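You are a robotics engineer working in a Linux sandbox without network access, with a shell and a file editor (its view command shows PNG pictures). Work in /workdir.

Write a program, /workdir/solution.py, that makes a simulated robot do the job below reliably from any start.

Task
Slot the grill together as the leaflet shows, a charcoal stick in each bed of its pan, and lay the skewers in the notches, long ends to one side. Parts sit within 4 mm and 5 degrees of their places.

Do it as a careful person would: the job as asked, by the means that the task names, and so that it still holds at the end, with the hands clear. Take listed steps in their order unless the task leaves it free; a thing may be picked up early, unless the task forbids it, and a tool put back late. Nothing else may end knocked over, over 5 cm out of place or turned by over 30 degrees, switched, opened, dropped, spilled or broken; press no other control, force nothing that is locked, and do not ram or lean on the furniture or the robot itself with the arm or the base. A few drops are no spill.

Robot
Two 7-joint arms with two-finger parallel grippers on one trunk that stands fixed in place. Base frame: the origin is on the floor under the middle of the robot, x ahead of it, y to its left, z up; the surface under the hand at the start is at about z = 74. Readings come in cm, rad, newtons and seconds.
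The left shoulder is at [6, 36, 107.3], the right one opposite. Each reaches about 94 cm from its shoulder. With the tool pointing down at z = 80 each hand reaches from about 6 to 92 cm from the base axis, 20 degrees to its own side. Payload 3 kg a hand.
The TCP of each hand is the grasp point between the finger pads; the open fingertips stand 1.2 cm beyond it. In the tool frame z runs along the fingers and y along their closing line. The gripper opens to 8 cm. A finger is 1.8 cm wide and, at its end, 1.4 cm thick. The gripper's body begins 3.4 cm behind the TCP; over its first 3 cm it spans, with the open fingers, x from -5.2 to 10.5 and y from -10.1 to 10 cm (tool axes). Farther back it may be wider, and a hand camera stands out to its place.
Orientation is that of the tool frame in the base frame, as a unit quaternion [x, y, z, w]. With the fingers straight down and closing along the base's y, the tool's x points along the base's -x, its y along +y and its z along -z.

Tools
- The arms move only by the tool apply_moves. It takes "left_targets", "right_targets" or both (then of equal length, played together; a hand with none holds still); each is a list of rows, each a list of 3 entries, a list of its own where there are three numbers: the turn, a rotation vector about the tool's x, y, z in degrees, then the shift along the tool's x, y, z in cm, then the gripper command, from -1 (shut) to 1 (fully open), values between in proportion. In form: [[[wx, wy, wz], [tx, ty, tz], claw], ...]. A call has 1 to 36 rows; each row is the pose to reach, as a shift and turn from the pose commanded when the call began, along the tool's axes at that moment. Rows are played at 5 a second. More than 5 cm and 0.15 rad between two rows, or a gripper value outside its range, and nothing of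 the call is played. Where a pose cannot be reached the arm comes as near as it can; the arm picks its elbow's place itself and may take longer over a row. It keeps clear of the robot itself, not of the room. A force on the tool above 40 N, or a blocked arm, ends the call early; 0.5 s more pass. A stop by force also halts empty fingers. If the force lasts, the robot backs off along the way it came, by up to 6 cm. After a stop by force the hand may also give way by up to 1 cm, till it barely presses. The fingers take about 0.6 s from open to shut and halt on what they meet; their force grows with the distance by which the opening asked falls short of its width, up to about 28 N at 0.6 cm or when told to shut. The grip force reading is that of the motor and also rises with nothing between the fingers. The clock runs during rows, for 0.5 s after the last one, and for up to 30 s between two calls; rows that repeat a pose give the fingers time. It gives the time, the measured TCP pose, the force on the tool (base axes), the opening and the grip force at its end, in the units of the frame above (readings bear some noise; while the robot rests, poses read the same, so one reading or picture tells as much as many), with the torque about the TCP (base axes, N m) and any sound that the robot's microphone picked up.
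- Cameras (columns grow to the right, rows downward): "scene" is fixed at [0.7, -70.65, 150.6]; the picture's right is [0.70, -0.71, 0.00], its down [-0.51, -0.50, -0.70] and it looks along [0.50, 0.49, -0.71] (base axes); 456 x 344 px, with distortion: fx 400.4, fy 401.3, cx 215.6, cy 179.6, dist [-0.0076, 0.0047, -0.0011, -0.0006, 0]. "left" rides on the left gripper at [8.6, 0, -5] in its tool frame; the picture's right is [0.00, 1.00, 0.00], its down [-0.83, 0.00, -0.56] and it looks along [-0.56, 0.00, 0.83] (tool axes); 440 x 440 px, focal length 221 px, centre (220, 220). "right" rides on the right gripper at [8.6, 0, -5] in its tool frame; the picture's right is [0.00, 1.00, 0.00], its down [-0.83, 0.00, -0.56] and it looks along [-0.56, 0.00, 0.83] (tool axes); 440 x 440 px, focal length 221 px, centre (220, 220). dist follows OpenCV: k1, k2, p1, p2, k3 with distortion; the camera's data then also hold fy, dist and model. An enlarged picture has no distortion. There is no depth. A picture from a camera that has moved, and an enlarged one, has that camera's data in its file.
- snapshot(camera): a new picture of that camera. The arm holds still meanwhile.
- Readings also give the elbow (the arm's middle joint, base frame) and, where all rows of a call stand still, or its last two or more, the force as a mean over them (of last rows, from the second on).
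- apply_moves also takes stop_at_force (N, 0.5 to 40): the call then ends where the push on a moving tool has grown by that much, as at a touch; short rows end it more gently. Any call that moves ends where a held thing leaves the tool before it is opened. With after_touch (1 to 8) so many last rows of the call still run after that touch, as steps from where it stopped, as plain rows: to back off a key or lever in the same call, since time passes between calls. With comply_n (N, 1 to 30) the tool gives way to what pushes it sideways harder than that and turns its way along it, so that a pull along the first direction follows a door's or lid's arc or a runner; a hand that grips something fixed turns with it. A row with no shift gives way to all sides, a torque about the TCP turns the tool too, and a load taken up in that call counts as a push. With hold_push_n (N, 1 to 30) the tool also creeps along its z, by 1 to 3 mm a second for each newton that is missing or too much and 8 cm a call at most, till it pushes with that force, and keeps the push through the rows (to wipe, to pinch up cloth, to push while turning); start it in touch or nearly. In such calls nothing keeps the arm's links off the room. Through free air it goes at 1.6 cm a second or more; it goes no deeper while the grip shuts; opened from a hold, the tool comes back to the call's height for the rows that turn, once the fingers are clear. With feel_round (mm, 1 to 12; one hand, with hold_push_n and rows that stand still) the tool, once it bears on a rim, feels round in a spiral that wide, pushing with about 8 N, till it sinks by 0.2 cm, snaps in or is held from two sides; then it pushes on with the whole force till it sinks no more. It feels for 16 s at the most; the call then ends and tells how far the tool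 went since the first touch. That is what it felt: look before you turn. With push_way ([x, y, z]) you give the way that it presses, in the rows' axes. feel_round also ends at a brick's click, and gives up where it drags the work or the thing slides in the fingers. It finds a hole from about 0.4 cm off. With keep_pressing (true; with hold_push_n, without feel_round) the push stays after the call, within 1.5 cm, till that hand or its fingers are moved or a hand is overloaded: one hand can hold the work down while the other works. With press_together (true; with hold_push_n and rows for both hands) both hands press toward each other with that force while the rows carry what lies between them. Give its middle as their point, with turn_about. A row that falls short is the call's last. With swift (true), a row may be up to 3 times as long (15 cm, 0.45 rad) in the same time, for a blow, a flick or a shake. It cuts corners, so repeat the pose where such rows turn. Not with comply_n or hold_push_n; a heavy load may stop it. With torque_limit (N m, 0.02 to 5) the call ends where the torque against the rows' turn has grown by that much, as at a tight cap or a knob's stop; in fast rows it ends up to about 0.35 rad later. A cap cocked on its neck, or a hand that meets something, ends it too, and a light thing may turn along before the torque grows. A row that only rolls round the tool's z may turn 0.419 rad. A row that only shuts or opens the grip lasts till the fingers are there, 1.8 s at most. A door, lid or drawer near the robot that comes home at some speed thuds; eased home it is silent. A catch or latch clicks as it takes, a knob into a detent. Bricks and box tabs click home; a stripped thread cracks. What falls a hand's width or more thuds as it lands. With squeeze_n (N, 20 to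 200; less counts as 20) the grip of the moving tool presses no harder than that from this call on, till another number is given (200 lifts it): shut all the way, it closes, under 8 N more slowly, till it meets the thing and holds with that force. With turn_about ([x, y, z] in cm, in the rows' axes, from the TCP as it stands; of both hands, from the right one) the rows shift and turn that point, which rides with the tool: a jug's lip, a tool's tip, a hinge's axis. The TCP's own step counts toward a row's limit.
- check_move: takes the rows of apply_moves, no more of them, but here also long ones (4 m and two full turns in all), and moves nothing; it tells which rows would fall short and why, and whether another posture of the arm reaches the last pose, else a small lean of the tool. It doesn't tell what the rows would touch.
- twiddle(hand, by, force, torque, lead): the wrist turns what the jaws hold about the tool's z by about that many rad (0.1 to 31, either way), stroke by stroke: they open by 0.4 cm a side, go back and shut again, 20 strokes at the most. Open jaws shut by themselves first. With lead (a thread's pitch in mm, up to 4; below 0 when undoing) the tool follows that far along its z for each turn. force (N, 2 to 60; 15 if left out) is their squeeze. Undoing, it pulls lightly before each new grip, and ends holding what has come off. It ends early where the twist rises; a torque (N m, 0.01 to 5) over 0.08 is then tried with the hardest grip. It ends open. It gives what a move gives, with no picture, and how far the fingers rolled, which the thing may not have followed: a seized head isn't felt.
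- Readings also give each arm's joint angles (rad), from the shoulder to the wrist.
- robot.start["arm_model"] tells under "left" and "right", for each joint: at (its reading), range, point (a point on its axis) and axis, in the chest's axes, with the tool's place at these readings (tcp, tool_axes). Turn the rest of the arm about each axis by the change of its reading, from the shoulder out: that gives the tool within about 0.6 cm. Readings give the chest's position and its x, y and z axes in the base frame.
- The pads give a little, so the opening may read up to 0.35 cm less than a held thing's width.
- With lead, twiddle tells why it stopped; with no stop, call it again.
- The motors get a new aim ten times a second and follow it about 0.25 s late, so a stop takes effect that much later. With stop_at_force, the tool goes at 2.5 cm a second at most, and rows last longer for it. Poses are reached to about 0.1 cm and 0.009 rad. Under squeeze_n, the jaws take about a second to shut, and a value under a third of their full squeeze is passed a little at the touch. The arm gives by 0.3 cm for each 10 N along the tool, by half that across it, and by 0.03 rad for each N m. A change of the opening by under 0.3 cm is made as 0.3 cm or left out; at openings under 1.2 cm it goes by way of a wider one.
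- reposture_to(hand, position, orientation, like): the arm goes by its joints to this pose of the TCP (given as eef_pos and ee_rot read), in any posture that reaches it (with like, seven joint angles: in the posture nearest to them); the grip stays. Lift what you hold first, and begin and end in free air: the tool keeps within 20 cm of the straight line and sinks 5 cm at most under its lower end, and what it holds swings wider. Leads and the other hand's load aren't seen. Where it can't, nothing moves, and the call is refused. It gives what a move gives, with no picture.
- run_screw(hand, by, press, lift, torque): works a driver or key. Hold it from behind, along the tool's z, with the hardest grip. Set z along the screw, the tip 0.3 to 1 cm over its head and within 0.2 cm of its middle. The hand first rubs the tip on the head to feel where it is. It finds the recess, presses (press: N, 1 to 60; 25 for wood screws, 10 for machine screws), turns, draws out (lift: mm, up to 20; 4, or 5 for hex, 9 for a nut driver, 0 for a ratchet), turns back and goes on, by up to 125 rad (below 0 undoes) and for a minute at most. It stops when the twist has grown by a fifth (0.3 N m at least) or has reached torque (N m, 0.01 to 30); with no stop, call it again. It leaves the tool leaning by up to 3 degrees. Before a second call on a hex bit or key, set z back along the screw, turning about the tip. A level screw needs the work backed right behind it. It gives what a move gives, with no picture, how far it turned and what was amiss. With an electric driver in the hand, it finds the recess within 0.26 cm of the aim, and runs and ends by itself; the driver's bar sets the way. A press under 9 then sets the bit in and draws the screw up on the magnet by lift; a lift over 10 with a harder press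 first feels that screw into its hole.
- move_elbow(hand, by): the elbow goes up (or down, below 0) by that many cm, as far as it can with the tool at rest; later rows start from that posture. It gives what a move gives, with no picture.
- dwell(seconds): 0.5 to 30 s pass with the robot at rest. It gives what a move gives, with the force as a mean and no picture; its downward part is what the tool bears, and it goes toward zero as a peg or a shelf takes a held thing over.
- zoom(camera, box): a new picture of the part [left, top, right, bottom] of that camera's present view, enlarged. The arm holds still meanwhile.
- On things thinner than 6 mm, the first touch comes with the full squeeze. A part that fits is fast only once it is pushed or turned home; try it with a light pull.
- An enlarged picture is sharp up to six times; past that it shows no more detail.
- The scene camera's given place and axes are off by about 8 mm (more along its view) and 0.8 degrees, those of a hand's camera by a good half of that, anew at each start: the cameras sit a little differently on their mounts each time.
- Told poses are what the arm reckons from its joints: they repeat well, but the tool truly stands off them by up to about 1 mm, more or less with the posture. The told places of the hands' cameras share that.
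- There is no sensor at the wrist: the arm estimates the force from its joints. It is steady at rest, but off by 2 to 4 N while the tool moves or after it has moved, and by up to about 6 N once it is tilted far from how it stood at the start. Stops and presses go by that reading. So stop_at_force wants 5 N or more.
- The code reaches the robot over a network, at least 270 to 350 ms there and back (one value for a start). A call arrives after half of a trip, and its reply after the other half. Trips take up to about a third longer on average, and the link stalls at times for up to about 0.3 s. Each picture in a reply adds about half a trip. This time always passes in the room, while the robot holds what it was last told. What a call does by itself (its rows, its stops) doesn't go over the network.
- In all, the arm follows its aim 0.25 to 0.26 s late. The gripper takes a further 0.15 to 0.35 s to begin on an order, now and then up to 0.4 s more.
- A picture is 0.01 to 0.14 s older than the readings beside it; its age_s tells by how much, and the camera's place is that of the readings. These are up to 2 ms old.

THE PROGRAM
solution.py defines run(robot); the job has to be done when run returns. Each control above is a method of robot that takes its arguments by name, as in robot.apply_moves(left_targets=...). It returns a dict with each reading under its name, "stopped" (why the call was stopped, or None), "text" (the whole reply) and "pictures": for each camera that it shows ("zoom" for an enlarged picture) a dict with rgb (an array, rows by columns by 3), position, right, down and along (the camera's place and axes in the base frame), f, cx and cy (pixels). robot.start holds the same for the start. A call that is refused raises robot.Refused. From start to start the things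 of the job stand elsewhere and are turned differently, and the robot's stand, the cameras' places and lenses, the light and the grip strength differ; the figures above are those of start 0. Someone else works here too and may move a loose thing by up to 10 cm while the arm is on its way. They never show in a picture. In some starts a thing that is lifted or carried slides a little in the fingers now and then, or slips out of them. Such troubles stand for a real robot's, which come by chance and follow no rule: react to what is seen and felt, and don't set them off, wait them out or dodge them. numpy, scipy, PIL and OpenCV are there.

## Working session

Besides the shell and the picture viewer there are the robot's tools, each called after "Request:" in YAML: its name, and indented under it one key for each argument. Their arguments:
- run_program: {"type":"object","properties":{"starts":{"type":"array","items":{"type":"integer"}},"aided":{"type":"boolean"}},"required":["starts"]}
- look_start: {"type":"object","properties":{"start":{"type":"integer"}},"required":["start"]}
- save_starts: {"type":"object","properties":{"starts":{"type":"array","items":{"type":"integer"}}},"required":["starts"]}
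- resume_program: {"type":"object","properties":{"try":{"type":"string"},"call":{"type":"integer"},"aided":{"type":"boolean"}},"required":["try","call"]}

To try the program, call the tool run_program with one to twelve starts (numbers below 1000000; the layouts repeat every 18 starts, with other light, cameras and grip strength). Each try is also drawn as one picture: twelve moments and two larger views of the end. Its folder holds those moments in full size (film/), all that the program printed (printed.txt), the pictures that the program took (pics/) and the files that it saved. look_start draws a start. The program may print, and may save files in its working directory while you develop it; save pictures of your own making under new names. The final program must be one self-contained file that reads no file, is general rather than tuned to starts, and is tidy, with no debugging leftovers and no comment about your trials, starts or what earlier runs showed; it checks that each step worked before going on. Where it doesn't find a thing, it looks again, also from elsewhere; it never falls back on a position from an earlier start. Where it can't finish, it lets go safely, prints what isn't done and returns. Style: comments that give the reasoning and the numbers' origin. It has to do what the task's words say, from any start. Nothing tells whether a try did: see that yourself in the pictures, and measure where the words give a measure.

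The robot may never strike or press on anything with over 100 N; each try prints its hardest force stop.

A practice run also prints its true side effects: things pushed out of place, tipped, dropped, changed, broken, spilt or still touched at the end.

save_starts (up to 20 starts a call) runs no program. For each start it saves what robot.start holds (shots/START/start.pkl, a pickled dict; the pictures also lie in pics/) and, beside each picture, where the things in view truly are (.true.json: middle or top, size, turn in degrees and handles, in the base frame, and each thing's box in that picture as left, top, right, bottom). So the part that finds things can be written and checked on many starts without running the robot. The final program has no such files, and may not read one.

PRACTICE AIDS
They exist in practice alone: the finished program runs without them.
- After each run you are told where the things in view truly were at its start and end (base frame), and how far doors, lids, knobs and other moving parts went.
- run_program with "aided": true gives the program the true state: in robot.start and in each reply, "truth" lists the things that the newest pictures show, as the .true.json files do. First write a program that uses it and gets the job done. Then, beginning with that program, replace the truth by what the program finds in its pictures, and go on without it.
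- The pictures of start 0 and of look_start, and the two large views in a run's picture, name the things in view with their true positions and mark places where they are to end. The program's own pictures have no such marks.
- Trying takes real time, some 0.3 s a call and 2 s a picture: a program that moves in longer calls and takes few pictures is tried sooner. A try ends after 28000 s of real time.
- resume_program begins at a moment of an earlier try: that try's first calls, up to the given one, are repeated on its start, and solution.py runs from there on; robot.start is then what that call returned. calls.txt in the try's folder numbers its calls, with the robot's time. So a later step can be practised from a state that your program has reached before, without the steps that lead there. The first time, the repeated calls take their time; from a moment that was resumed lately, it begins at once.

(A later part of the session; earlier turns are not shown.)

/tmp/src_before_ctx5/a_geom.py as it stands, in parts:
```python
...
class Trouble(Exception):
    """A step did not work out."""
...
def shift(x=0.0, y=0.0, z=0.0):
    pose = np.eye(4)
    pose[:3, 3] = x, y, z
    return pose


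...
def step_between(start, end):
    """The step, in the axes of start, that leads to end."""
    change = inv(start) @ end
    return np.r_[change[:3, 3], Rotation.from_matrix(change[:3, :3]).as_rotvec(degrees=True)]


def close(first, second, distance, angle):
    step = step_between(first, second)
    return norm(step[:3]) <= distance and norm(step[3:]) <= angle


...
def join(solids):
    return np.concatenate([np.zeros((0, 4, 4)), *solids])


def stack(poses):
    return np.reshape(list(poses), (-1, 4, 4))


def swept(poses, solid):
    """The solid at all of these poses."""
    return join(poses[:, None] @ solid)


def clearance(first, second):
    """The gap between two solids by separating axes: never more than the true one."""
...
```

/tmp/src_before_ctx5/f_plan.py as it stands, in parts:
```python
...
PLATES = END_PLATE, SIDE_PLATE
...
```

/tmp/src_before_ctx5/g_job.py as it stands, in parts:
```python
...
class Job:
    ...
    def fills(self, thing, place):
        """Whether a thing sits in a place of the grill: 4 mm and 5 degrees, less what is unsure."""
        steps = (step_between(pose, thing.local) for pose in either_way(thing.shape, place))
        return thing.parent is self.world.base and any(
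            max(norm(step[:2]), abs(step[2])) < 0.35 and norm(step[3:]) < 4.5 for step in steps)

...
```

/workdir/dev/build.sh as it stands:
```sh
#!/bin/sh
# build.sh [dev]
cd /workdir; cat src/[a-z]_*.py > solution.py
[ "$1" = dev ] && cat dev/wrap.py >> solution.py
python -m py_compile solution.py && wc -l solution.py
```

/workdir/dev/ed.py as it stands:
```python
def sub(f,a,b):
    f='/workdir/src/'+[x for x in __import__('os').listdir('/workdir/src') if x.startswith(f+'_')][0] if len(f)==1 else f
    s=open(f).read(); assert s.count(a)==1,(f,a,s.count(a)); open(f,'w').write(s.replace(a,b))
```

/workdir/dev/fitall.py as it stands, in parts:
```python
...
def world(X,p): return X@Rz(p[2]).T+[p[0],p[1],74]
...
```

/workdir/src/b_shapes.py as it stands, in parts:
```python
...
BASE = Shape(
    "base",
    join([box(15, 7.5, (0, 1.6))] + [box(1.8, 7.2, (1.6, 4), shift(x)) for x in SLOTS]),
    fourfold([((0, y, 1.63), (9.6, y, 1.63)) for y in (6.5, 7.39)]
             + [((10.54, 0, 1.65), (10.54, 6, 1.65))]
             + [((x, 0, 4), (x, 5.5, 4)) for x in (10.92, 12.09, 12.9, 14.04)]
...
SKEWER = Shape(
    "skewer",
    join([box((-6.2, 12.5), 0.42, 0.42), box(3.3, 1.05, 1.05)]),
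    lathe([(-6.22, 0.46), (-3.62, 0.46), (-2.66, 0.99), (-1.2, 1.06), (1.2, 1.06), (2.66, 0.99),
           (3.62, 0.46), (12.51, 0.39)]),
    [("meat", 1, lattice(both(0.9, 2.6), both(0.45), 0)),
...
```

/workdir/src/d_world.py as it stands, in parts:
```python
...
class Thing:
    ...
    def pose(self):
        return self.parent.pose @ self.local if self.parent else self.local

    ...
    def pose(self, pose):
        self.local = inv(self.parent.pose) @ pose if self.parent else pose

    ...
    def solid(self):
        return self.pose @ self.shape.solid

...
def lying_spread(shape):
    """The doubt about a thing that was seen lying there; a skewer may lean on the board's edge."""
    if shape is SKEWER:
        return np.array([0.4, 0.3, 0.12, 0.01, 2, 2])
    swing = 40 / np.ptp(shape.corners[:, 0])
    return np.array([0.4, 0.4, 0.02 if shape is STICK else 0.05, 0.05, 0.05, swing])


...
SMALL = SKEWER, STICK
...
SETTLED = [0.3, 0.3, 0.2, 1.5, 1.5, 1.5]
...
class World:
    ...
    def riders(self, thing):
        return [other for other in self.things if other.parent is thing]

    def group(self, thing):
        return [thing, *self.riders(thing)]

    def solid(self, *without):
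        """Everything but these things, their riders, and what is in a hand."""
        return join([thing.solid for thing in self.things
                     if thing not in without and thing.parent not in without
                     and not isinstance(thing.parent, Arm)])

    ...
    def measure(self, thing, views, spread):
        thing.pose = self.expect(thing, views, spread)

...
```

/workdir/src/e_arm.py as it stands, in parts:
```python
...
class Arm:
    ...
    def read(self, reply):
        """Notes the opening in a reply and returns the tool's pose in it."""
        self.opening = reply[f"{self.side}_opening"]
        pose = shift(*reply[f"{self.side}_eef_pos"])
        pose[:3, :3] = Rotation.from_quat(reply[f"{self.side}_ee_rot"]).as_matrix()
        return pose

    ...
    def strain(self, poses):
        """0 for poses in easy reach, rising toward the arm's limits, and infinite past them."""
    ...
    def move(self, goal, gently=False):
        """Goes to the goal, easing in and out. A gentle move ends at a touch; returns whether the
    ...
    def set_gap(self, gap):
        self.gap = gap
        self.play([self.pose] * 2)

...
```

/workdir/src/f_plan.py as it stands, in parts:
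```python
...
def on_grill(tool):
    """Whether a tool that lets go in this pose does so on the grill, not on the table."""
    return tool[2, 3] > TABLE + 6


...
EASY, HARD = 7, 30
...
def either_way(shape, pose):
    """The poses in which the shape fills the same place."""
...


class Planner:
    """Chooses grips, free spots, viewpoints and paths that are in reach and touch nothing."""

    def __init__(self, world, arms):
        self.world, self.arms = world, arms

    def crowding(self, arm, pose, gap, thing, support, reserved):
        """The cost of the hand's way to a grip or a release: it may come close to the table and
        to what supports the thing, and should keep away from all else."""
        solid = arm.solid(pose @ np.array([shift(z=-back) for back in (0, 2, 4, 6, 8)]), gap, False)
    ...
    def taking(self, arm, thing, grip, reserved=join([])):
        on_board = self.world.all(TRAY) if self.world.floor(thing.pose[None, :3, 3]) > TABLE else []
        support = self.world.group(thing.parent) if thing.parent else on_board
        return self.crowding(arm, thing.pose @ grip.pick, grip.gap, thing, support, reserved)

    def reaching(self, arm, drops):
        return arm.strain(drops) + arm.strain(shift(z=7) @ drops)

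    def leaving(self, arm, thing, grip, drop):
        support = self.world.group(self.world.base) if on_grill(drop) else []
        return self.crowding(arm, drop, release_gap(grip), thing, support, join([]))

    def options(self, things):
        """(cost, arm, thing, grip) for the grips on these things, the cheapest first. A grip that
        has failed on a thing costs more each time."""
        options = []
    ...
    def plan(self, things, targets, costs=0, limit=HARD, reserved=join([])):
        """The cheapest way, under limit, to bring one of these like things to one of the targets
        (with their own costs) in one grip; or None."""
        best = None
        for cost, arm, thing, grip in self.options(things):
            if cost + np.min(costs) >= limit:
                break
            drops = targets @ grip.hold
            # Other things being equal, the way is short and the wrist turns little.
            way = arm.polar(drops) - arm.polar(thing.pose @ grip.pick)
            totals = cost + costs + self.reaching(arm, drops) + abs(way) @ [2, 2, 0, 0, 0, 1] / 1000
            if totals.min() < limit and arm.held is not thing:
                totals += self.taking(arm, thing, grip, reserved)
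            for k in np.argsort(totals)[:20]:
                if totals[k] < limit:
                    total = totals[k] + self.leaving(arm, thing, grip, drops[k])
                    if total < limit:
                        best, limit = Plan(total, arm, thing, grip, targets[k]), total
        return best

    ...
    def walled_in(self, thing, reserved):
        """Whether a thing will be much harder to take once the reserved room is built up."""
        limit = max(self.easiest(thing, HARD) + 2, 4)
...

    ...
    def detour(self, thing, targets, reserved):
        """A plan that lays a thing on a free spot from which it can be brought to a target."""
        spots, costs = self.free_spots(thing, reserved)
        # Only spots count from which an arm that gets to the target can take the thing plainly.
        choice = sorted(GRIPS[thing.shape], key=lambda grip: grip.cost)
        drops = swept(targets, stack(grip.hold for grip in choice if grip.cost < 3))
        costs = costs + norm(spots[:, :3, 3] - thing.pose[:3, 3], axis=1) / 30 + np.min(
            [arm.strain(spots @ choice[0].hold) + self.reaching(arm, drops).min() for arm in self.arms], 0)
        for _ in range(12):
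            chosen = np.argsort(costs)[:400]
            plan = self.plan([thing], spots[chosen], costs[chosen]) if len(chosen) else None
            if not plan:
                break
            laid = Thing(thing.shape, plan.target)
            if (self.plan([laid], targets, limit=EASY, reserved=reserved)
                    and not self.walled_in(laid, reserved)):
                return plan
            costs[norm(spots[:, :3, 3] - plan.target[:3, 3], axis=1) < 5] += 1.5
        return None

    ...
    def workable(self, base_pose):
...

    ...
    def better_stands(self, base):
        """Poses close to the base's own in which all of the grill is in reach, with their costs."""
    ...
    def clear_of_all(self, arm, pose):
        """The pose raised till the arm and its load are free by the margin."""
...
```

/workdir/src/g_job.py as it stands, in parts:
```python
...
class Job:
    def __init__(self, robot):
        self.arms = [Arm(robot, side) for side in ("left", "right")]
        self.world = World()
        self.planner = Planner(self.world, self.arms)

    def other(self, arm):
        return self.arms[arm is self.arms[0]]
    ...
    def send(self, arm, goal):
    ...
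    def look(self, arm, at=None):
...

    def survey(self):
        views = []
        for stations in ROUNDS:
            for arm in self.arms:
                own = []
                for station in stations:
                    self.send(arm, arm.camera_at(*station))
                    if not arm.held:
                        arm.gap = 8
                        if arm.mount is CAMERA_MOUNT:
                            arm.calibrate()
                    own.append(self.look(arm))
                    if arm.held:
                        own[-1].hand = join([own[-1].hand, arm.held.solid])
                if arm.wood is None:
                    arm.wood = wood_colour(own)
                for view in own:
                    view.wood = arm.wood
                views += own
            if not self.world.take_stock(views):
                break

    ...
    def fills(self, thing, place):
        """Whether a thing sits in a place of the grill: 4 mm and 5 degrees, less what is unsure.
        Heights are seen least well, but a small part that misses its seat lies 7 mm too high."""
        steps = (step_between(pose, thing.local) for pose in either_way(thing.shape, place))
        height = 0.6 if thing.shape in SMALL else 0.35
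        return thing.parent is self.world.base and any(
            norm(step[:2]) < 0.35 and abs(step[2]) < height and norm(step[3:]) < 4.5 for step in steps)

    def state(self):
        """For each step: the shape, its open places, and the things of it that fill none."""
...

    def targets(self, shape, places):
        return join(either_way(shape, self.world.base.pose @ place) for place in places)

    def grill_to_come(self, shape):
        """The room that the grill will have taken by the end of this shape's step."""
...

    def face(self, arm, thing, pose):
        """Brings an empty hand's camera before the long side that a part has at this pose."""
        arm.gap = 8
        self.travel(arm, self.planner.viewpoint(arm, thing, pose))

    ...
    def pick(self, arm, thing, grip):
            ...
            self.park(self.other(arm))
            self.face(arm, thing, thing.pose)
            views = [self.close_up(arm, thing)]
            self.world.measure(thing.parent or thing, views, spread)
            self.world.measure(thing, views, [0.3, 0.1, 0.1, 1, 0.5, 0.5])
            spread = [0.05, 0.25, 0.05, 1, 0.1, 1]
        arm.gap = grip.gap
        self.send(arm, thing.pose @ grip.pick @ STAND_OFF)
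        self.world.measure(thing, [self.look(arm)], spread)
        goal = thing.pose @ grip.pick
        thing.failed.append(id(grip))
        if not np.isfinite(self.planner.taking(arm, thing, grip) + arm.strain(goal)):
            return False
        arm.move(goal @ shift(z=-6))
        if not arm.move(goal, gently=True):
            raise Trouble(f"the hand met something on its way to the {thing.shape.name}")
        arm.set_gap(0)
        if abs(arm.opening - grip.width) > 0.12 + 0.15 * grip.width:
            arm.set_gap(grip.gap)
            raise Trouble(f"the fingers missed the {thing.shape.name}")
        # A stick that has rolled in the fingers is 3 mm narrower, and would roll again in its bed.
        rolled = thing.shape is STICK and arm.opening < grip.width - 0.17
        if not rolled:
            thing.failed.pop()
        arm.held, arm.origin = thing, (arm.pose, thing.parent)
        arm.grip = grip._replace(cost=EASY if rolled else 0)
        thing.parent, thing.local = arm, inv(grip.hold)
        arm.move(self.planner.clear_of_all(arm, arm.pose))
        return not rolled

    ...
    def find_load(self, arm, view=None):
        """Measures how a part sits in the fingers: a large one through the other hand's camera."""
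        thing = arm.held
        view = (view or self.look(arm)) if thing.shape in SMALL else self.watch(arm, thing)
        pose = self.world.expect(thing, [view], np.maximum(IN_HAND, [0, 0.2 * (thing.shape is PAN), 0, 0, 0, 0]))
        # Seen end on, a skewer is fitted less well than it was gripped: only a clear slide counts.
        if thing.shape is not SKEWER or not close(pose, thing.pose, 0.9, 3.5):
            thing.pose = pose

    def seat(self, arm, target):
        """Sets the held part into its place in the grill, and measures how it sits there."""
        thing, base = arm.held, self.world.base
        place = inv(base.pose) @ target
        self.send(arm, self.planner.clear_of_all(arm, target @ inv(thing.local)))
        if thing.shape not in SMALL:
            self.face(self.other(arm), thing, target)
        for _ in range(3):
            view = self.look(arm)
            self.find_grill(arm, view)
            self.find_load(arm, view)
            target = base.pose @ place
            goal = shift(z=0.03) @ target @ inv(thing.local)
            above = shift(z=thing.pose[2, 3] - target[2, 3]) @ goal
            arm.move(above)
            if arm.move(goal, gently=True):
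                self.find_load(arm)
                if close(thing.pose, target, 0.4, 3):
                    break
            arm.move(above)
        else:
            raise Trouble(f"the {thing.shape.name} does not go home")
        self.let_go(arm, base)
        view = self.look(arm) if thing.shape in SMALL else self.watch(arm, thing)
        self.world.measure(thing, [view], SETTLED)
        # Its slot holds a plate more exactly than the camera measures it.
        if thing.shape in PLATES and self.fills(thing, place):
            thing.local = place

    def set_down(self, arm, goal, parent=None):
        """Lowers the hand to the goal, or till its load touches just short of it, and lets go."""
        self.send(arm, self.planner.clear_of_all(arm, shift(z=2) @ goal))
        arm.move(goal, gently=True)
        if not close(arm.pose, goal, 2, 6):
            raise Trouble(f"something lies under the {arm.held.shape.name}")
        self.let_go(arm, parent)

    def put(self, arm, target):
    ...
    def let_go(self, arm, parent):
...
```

View /workdir/pics/a.png

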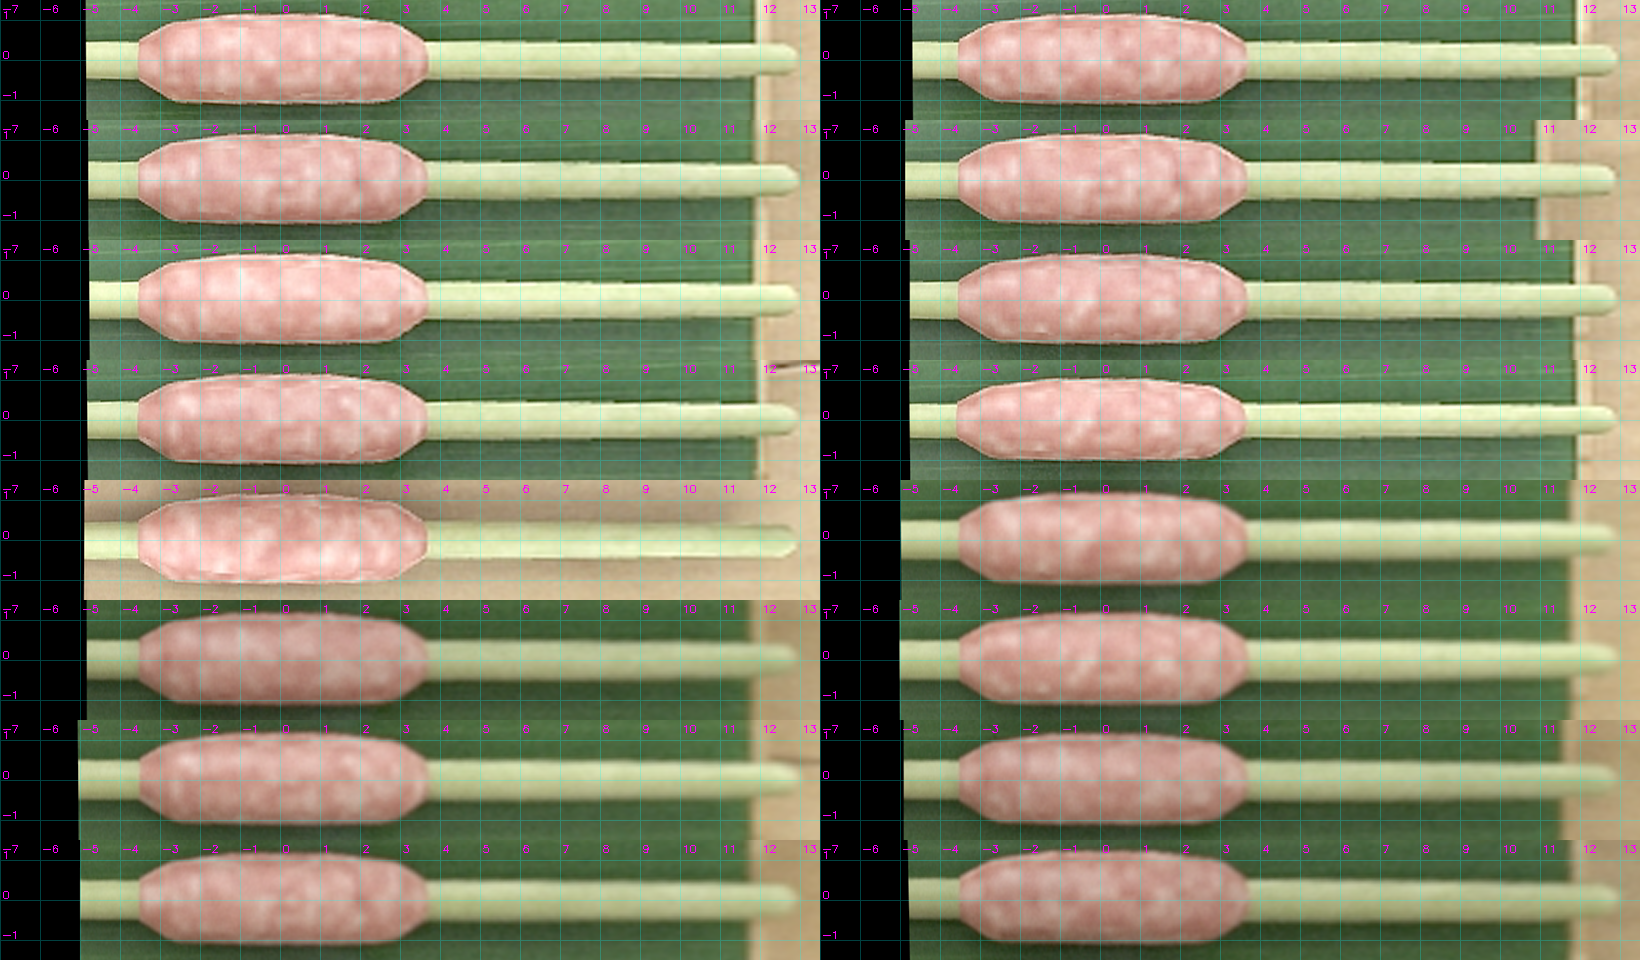

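```bash
cd /workdir && cat > /tmp/e2.py <<'EOF'
exec(open('/workdir/dev/ed.py').read())
sub('d','''        return np.array([0.4, 0.3, 0.12, 0.01, 2, 2])''','''        return np.array([0.4, 0.3, 0.05, 0.01, 1, 2])''')
sub('f','''        support = self.world.group(thing.parent) if thing.parent else on_board
        return self.crowding(''','''        support = self.world.group(thing.parent) if thing.parent else on_board
        # A thing that the fingers turn into line needs the room to swing.
        turned = thing.pose @ grip.pick @ inv(grip.hold)
        if abs(turned[:3, 0] @ thing.pose[:3, 1]) > 0.1 and clearance(
                turned @ thing.shape.solid, self.world.solid(thing, *on_board)) < 0.5:
            return np.inf
        return self.crowding(''')
s=open('/workdir/src/g_job.py').read()
a=s.index('    def targets(self'); b=s.index('    def face(self')
s=s[:a]+'''    def grill_to_come(self, stand, shape):
        """The room that a grill on this stand will have taken by the end of this shape's step."""
        solids = [stand @ BASE.solid]
        for part, places in self.steps():
            solids.append(swept(stand @ stack(places), part.solid))
            if part is shape:
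                return join(solids)

    def detour(self, thing, stand, places):
        return self.planner.detour(thing, targets(thing.shape, stand, places),
                                   self.grill_to_come(stand, thing.shape))

    def next_plan(self):
        """What to move next, or None when all places are filled."""
        base, planner = self.world.base, self.planner
        if base is None:
            raise Trouble("the base is not to be seen")
        to_do = [step for step in self.state() if step[1]]
        if not to_do:
            return None
        shifting = None
        if not self.world.riders(base) and (base.parent or not planner.workable(base.pose)):
            stands, costs = planner.better_stands(base)
            shifting = planner.plan([base], stands, costs) if len(stands) else None
        stand = shifting.target if shifting else base.pose
        held = [arm.held for arm in self.arms if arm.held]
        # What the growing grill would wall in is laid aside while the hand still gets at it.
        for shape, places, things in to_do[1:]:
            for thing in things if shape not in PLATES else []:
                if thing in held or not held and planner.walled_in(thing, self.grill_to_come(stand, shape)):
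                    plan = self.detour(thing, stand, places)
                    if plan:
                        return plan
        if shifting:
            return shifting
        shape, places, things = to_do[0]
        # A part in a hand comes first, then one that lies amiss on the grill.
        things = ([thing for thing in things if thing in held]
                  or [thing for thing in things if thing.parent is base] or things)
        if not things:
            raise Trouble(f"no {shape.name} is to be seen")
        # The farthest place gets the first choice among the parts; one on the grill takes the nearest.
        middle = np.mean([thing.pose[:3, 3] for thing in things], 0)
        places.sort(key=lambda place: norm((stand @ place)[:3, 3] - middle),
                    reverse=things[0].parent is not base)
        plans = itertools.chain(
            (planner.plan(things, targets(shape, stand, [place]), limit=EASY) for place in places),
            (self.detour(thing, stand, places) for thing in things if shape not in PLATES),
            (planner.plan(things, targets(shape, stand, [place])) for place in places))
        plan = next(filter(None, plans), None)
        if not plan:
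            raise Trouble(f"there is no way to get a {shape.name} to its place")
        return plan

'''+s[b:]
open('/workdir/src/g_job.py','w').write(s)
sub('f','''class Planner:
''','''def targets(shape, stand, places):
    """The poses that fill these places of a grill whose base has the pose stand."""
    return join(either_way(shape, stand @ place) for place in places)


class Planner:
''')
s=open('/workdir/src/f_plan.py').read()
a=s.index('class Planner:')
s=s[:a]+s[a:].replace('targets','goals')
open('/workdir/src/f_plan.py','w').write(s)
sub('f','''        support = self.world.group(self.world.base) if on_grill(drop) else []
        return self.crowding(''','''        support = self.world.group(self.world.base) if on_grill(drop) else []
        # A place is not free while a like part lies amiss in it.
        like = join(other.solid for other in support if other.shape is thing.shape and other is not thing)
        if clearance(drop @ inv(grip.hold) @ thing.shape.solid, like) < 0:
            return np.inf
        return self.crowding(''')
sub('g','''        self.world.measure(thing, [self.look(arm)], spread)
        goal = thing.pose @ grip.pick
        thing.failed.append(id(grip))
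        if not np.isfinite(self.planner.taking(arm, thing, grip) + arm.strain(goal)):
            return False
        arm.move(goal @ shift(z=-6))
        if not arm.move(goal, gently=True):
            raise Trouble(f"the hand met something on its way to the {thing.shape.name}")
        arm.set_gap(0)
        if abs(arm.opening - grip.width) > 0.12 + 0.15 * grip.width:
''','''        thing.failed.append(id(grip))
        # A small thing is looked at once more from just above, since it may have been moved.
        for short in (3, 0) if thing.shape in SMALL else (0,):
            self.world.measure(thing, [self.look(arm)], spread)
            goal = thing.pose @ grip.pick
            if not np.isfinite(self.planner.taking(arm, thing, grip) + arm.strain(goal)):
                arm.move(self.planner.clear_of_all(arm, arm.pose))
                return False
            back = (inv(goal) @ arm.pose)[2, 3]
            arm.move(goal @ shift(z=back))
            if not arm.move(goal @ shift(z=-short), gently=True):
                raise Trouble(f"the hand met something on its way to the {thing.shape.name}")
        arm.set_gap(0)
        if not -0.12 - 0.15 * grip.width < arm.opening - grip.width < 0.22:
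''')
sub('g','''        # Seen end on, a skewer is fitted less well than it was gripped: only a clear slide counts.
        if thing.shape is not SKEWER or not close(pose, thing.pose, 0.9, 3.5):
            thing.pose = pose
''','''        # The skewers differ in girth, which spoils so close a fit: only a clear slide counts.
        if thing.shape is not SKEWER:
            thing.pose = pose
        elif not close(pose, thing.pose, 2, 12):
            raise Trouble("the skewer has slid in the fingers")
''')
sub('g','''            goal = shift(z=0.03) @ target @ inv(thing.local)
''','''            # A skewer is let go 2 mm over its notches, so that it is never pressed.
            goal = shift(z=0.2 if thing.shape is SKEWER else 0.03) @ target @ inv(thing.local)
''')
sub('g','''        self.world.measure(thing, [view], SETTLED)
        # Its slot holds a plate more exactly than the camera measures it.
        if thing.shape in PLATES and self.fills(thing, place):
            thing.local = place
''','''        thing.local = place
        self.world.measure(thing, [view], lying_spread(thing.shape) if thing.shape in SMALL else SETTLED)
        if not self.fills(thing, place):
            self.world.measure(thing, [view], SETTLED)
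        elif thing.shape in PLATES:
            # Its slot holds a plate more exactly than the camera measures it.
            thing.local = place
''')
sub('g','''        """Whether a thing sits in a place of the grill: 4 mm and 5 degrees, less what is unsure.
        Heights are seen least well, but a small part that misses its seat lies 7 mm too high."""
        steps = (step_between(pose, thing.local) for pose in either_way(thing.shape, place))
        height = 0.6 if thing.shape in SMALL else 0.35
        return thing.parent is self.world.base and any(
            norm(step[:2]) < 0.35 and abs(step[2]) < height and norm(step[3:]) < 4.5 for step in steps)
''','''        """Whether a thing sits in a place of the grill: 4 mm and 5 degrees, less what is unsure."""
        return thing.parent is self.world.base and any(
            close(pose, thing.local, 0.35, 4.5) for pose in either_way(thing.shape, place))
''')
sub('g','''    def set_down(self, arm, goal, parent=None):
        """Lowers the hand to the goal, or till its load touches just short of it, and lets go."""
        self.send(arm, self.planner.clear_of_all(arm, shift(z=2) @ goal))
        arm.move(goal, gently=True)
        if not close(arm.pose, goal, 2, 6):
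            raise Trouble(f"something lies under the {arm.held.shape.name}")
        self.let_go(arm, parent)
''','''    def set_down(self, arm, goal, parent=None):
        """Lowers the hand to the goal, or till its load touches, and lets go. It comes from high
        enough for a load that hangs from the fingers."""
        self.send(arm, self.planner.clear_of_all(arm, shift(z=5) @ goal))
        arm.move(goal, gently=True)
        self.let_go(arm, parent)
''')
EOF
python /tmp/e2.py && dev/build.sh dev && (timeout 500 python dev/dry.py q 3 6 9 10 > /tmp/d1.txt 2>&1 &) ; timeout 500 python dev/dry.py q 15 0 17 1 2>&1 | cut -c1-170 | grep -v "^   "; sleep 15; cut -c1-170 /tmp/d1.txt | grep -v "^   "
```

```text
1723 solution.py
The grill is built and laid.
15 Lc>12 Le1 Le0 Lp0 Lc0 Lc5 Lc>5 Lc0 Lc>13 Lc0 Ls1 Ls0 Rk1 Rk1 Rk0 Rk1 Rk1 Rk0 Rk>10 Lk0 calls 323 rows 3241 26s
The grill is built and laid.
0 Rk>6 Rk>5 Re0 Re0 Lp0 Lc0 Lc1 Lc>4 Lc0 Rc>6 Lc0 Rs0 Rs0 Rk0 Rk0 Rk1 Rk1 Rk0 Rk1 Rk1 calls 321 rows 3178 35s
The grill is built and laid.
17 Lc>8 Lc>4 RB>3 Le0 Le0 Lp0 Lc0 Lc0 Lc0 Rc2 Ls0 Ls0 Rk2 Rk0 Rk1 Rk1 Rk1 Rk1 Rk>5 Lk2 calls 306 rows 2860 29s
The grill is built and laid.
1 Lc>12 Re0 Re0 Lp0 Lc0 Lc0 Lc0 Lc2 Ls0 Ls0 Rk1 Rk1 Rk1 Rk0 Rk1 Rk1 Rk0 calls 280 rows 2867 10s
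The grill is built and laid.
3 Lc>8 Le0 Le0 Lp0 Lc0 Rc0 Lc0 Lc0 Ls0 Ls0 Rk1 Rk0 Rk1 Rk0 Rk1 Rk3 Rk>10 Rk0 calls 293 rows 3019 43s
The grill is built and laid.
6 Lc>6 Rk>1 Rk>1 Rk>1 LB>4 Re1 Le0 Rp0 Lc0 Rc1 Lc1 Lc>5 Lc7 Rs0 Rs0 Rk0 Rk0 Rk0 Rk0 Rk1 Rk0 Rk0 calls 336 rows 3182 31s
The grill is built and laid.
9 LB>2 Le1 Le0 Rp0 Lc0 Lc2 Lc6 Lc6 Ls0 Ls0 Rk1 Rk1 Rk2 Rk2 Rk2 Rk3 Rk2 calls 270 rows 2756 18s
The grill is built and laid.
10 Rk>5 Re0 Le0 Lp0 Rc0 Rc0 Lc0 Lc0 Ls0 Ls0 Rk0 Rk0 Rk1 Rk0 Rk1 Rk1 Rk0 calls 276 rows 2718 11s
```

```bash
cd /workdir && grep -B8 "^6 " /tmp/d1.txt | cut -c1-150; cat dev/st.py | head -40
```

```text
3 Lc>8 Le0 Le0 Lp0 Lc0 Rc0 Lc0 Lc0 Ls0 Ls0 Rk1 Rk0 Rk1 Rk0 Rk1 Rk3 Rk>10 Rk0 calls 293 rows 3019 43s
   Lc>6 [83.15  4.53] -47 -> [75. 27.] 90 at [-0.17 -0.04  0.6 ] axis [ 0.27  0.06 -0.96] 3.7s
   Rk>1 [ 66.92 -28.43] -23 -> [ 54. -33.] 30 at [6.3 0.  0.4] axis [ 0.  0. -1.] 4.1s
   Rk>1 [ 54. -33.] 30 -> [ 51. -33.] 0 at [6.3 0.  0.4] axis [ 0.  0. -1.] 4.6s
   Rk>1 [ 51. -33.] -0 -> [ 57. -33.] 180 at [6.3 0.  0.4] axis [ 0.  0. -1.] 4.2s
   LB>4 [ 75.07 -11.62] -179 -> [ 70.57 -16.12] -169 at [12.5  0.   3.1] axis [ 0.  0. -1.] 3.2s
   Lc>5 [89.1  25.37] -92 -> [75. 27.] -150 at [-0.   -0.14  0.38] axis [ 0.    0.34 -0.94] 1.1s
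The grill is built and laid.
6 Lc>6 Rk>1 Rk>1 Rk>1 LB>4 Re1 Le0 Rp0 Lc0 Rc1 Lc1 Lc>5 Lc7 Rs0 Rs0 Rk0 Rk0 Rk0 Rk0 Rk1 Rk0 Rk0 calls 336 rows 3182 31s
exec(open('/workdir/dev/t7.py').read().rsplit("if __name__=='__main__':",1)[0])
def state(run,n):
    """A Job with the world as the run had it at call n."""
    k=int(run.split('start')[1])%18; J=mk(k); FS=fits(run); F=[f for f in FS if f['n']<=n][-1]
    J.world.things=[Thing(SH[a],p) for a,p in F['things']]; base=J.world.base; holder=J.world.all(HOLDER)[0]
    for t in J.world.things:
        loc=inv(base.pose)@t.pose
        if t is not base and t.shape not in (TRAY,LEAFLET,HOLDER) and abs(loc[0,3])<15 and abs(loc[1,3])<7 and 1<loc[2,3]<14.5: t.attach(base)
        elif t.shape in PLATES: t.attach(holder)
    for a in J.arms: a.pose=a.camera_at(*PARK)
    return J
```

```bash
cd /workdir && cat > /tmp/e3.py <<'EOF'
exec(open('/workdir/dev/ed.py').read())
sub('g','''        shifting = None
        if not self.world.riders(base) and (base.parent or not planner.workable(base.pose)):
            stands, costs = planner.better_stands(base)
            shifting = planner.plan([base], stands, costs) if len(stands) else None
''','''        shifting = self.shifting(base)
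''')
sub('g','''    def next_plan(self):''','''    def shifting(self, base):
        """A plan that brings the bare base to where all of the grill is in reach, if it is not."""
        if self.world.riders(base) or not base.parent and self.planner.workable(base.pose):
            return None
        plan = self.planner.plan([base], *(self.stands or self.planner.better_stands(base)))
        # Later plans keep to this stand, since other things may be cleared out of its way first.
        self.stands = plan and (plan.target[None], 0)
        return plan

    def next_plan(self):''')
sub('g','''        self.planner = Planner(self.world, self.arms)
''','''        self.planner = Planner(self.world, self.arms)
        self.stands = None
''')
sub('g','''    def survey(self):
        views = []
''','''    def survey(self):
        self.stands, views = None, []
''')
sub('f','''        best = None
        for cost, arm, thing, grip in self.options(things):
''','''        best = None
        for cost, arm, thing, grip in self.options(things) if len(goals) else []:
''')
sub('f','''costs[chosen]) if len(chosen) else None''','''costs[chosen])''')
EOF
python /tmp/e3.py && dev/build.sh dev && (timeout 500 python dev/dry.py q 17 > /tmp/d1.txt 2>&1 &) ; timeout 500 python dev/dry.py q 6 2>&1 | cut -c1-170 ; cut -c1-170 /tmp/d1.txt | grep -v "^   "
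```

```text
1730 solution.py
   Lc>6 [83.15  4.53] -47 -> [75. 27.] 90 at [-0.17 -0.04  0.6 ] axis [ 0.27  0.06 -0.96] 3.3s
   Rk>1 [ 66.92 -28.43] -23 -> [ 57. -33.] 180 at [6.3 0.  0.4] axis [ 0.  0. -1.] 0.8s
   RB>0 [ 75.07 -11.62] -179 -> [ 70.57 -10.12] -119 at [12.5  0.   3.1] axis [ 0.  0. -1.] 0.4s
   Lc>5 [89.1  25.37] -92 -> [75. 27.] -150 at [-0.   -0.14  0.38] axis [ 0.    0.34 -0.94] 1.5s
The grill is built and laid.
6 Lc>6 Rk>1 RB>0 Re0 Le0 Rp0 Lc1 Lc1 Rc1 Lc>5 Lc1 Rs0 Rs0 Rk0 Rk1 Rk0 Rk1 Rk1 Rk0 Rk0 calls 325 rows 3238 17s
```

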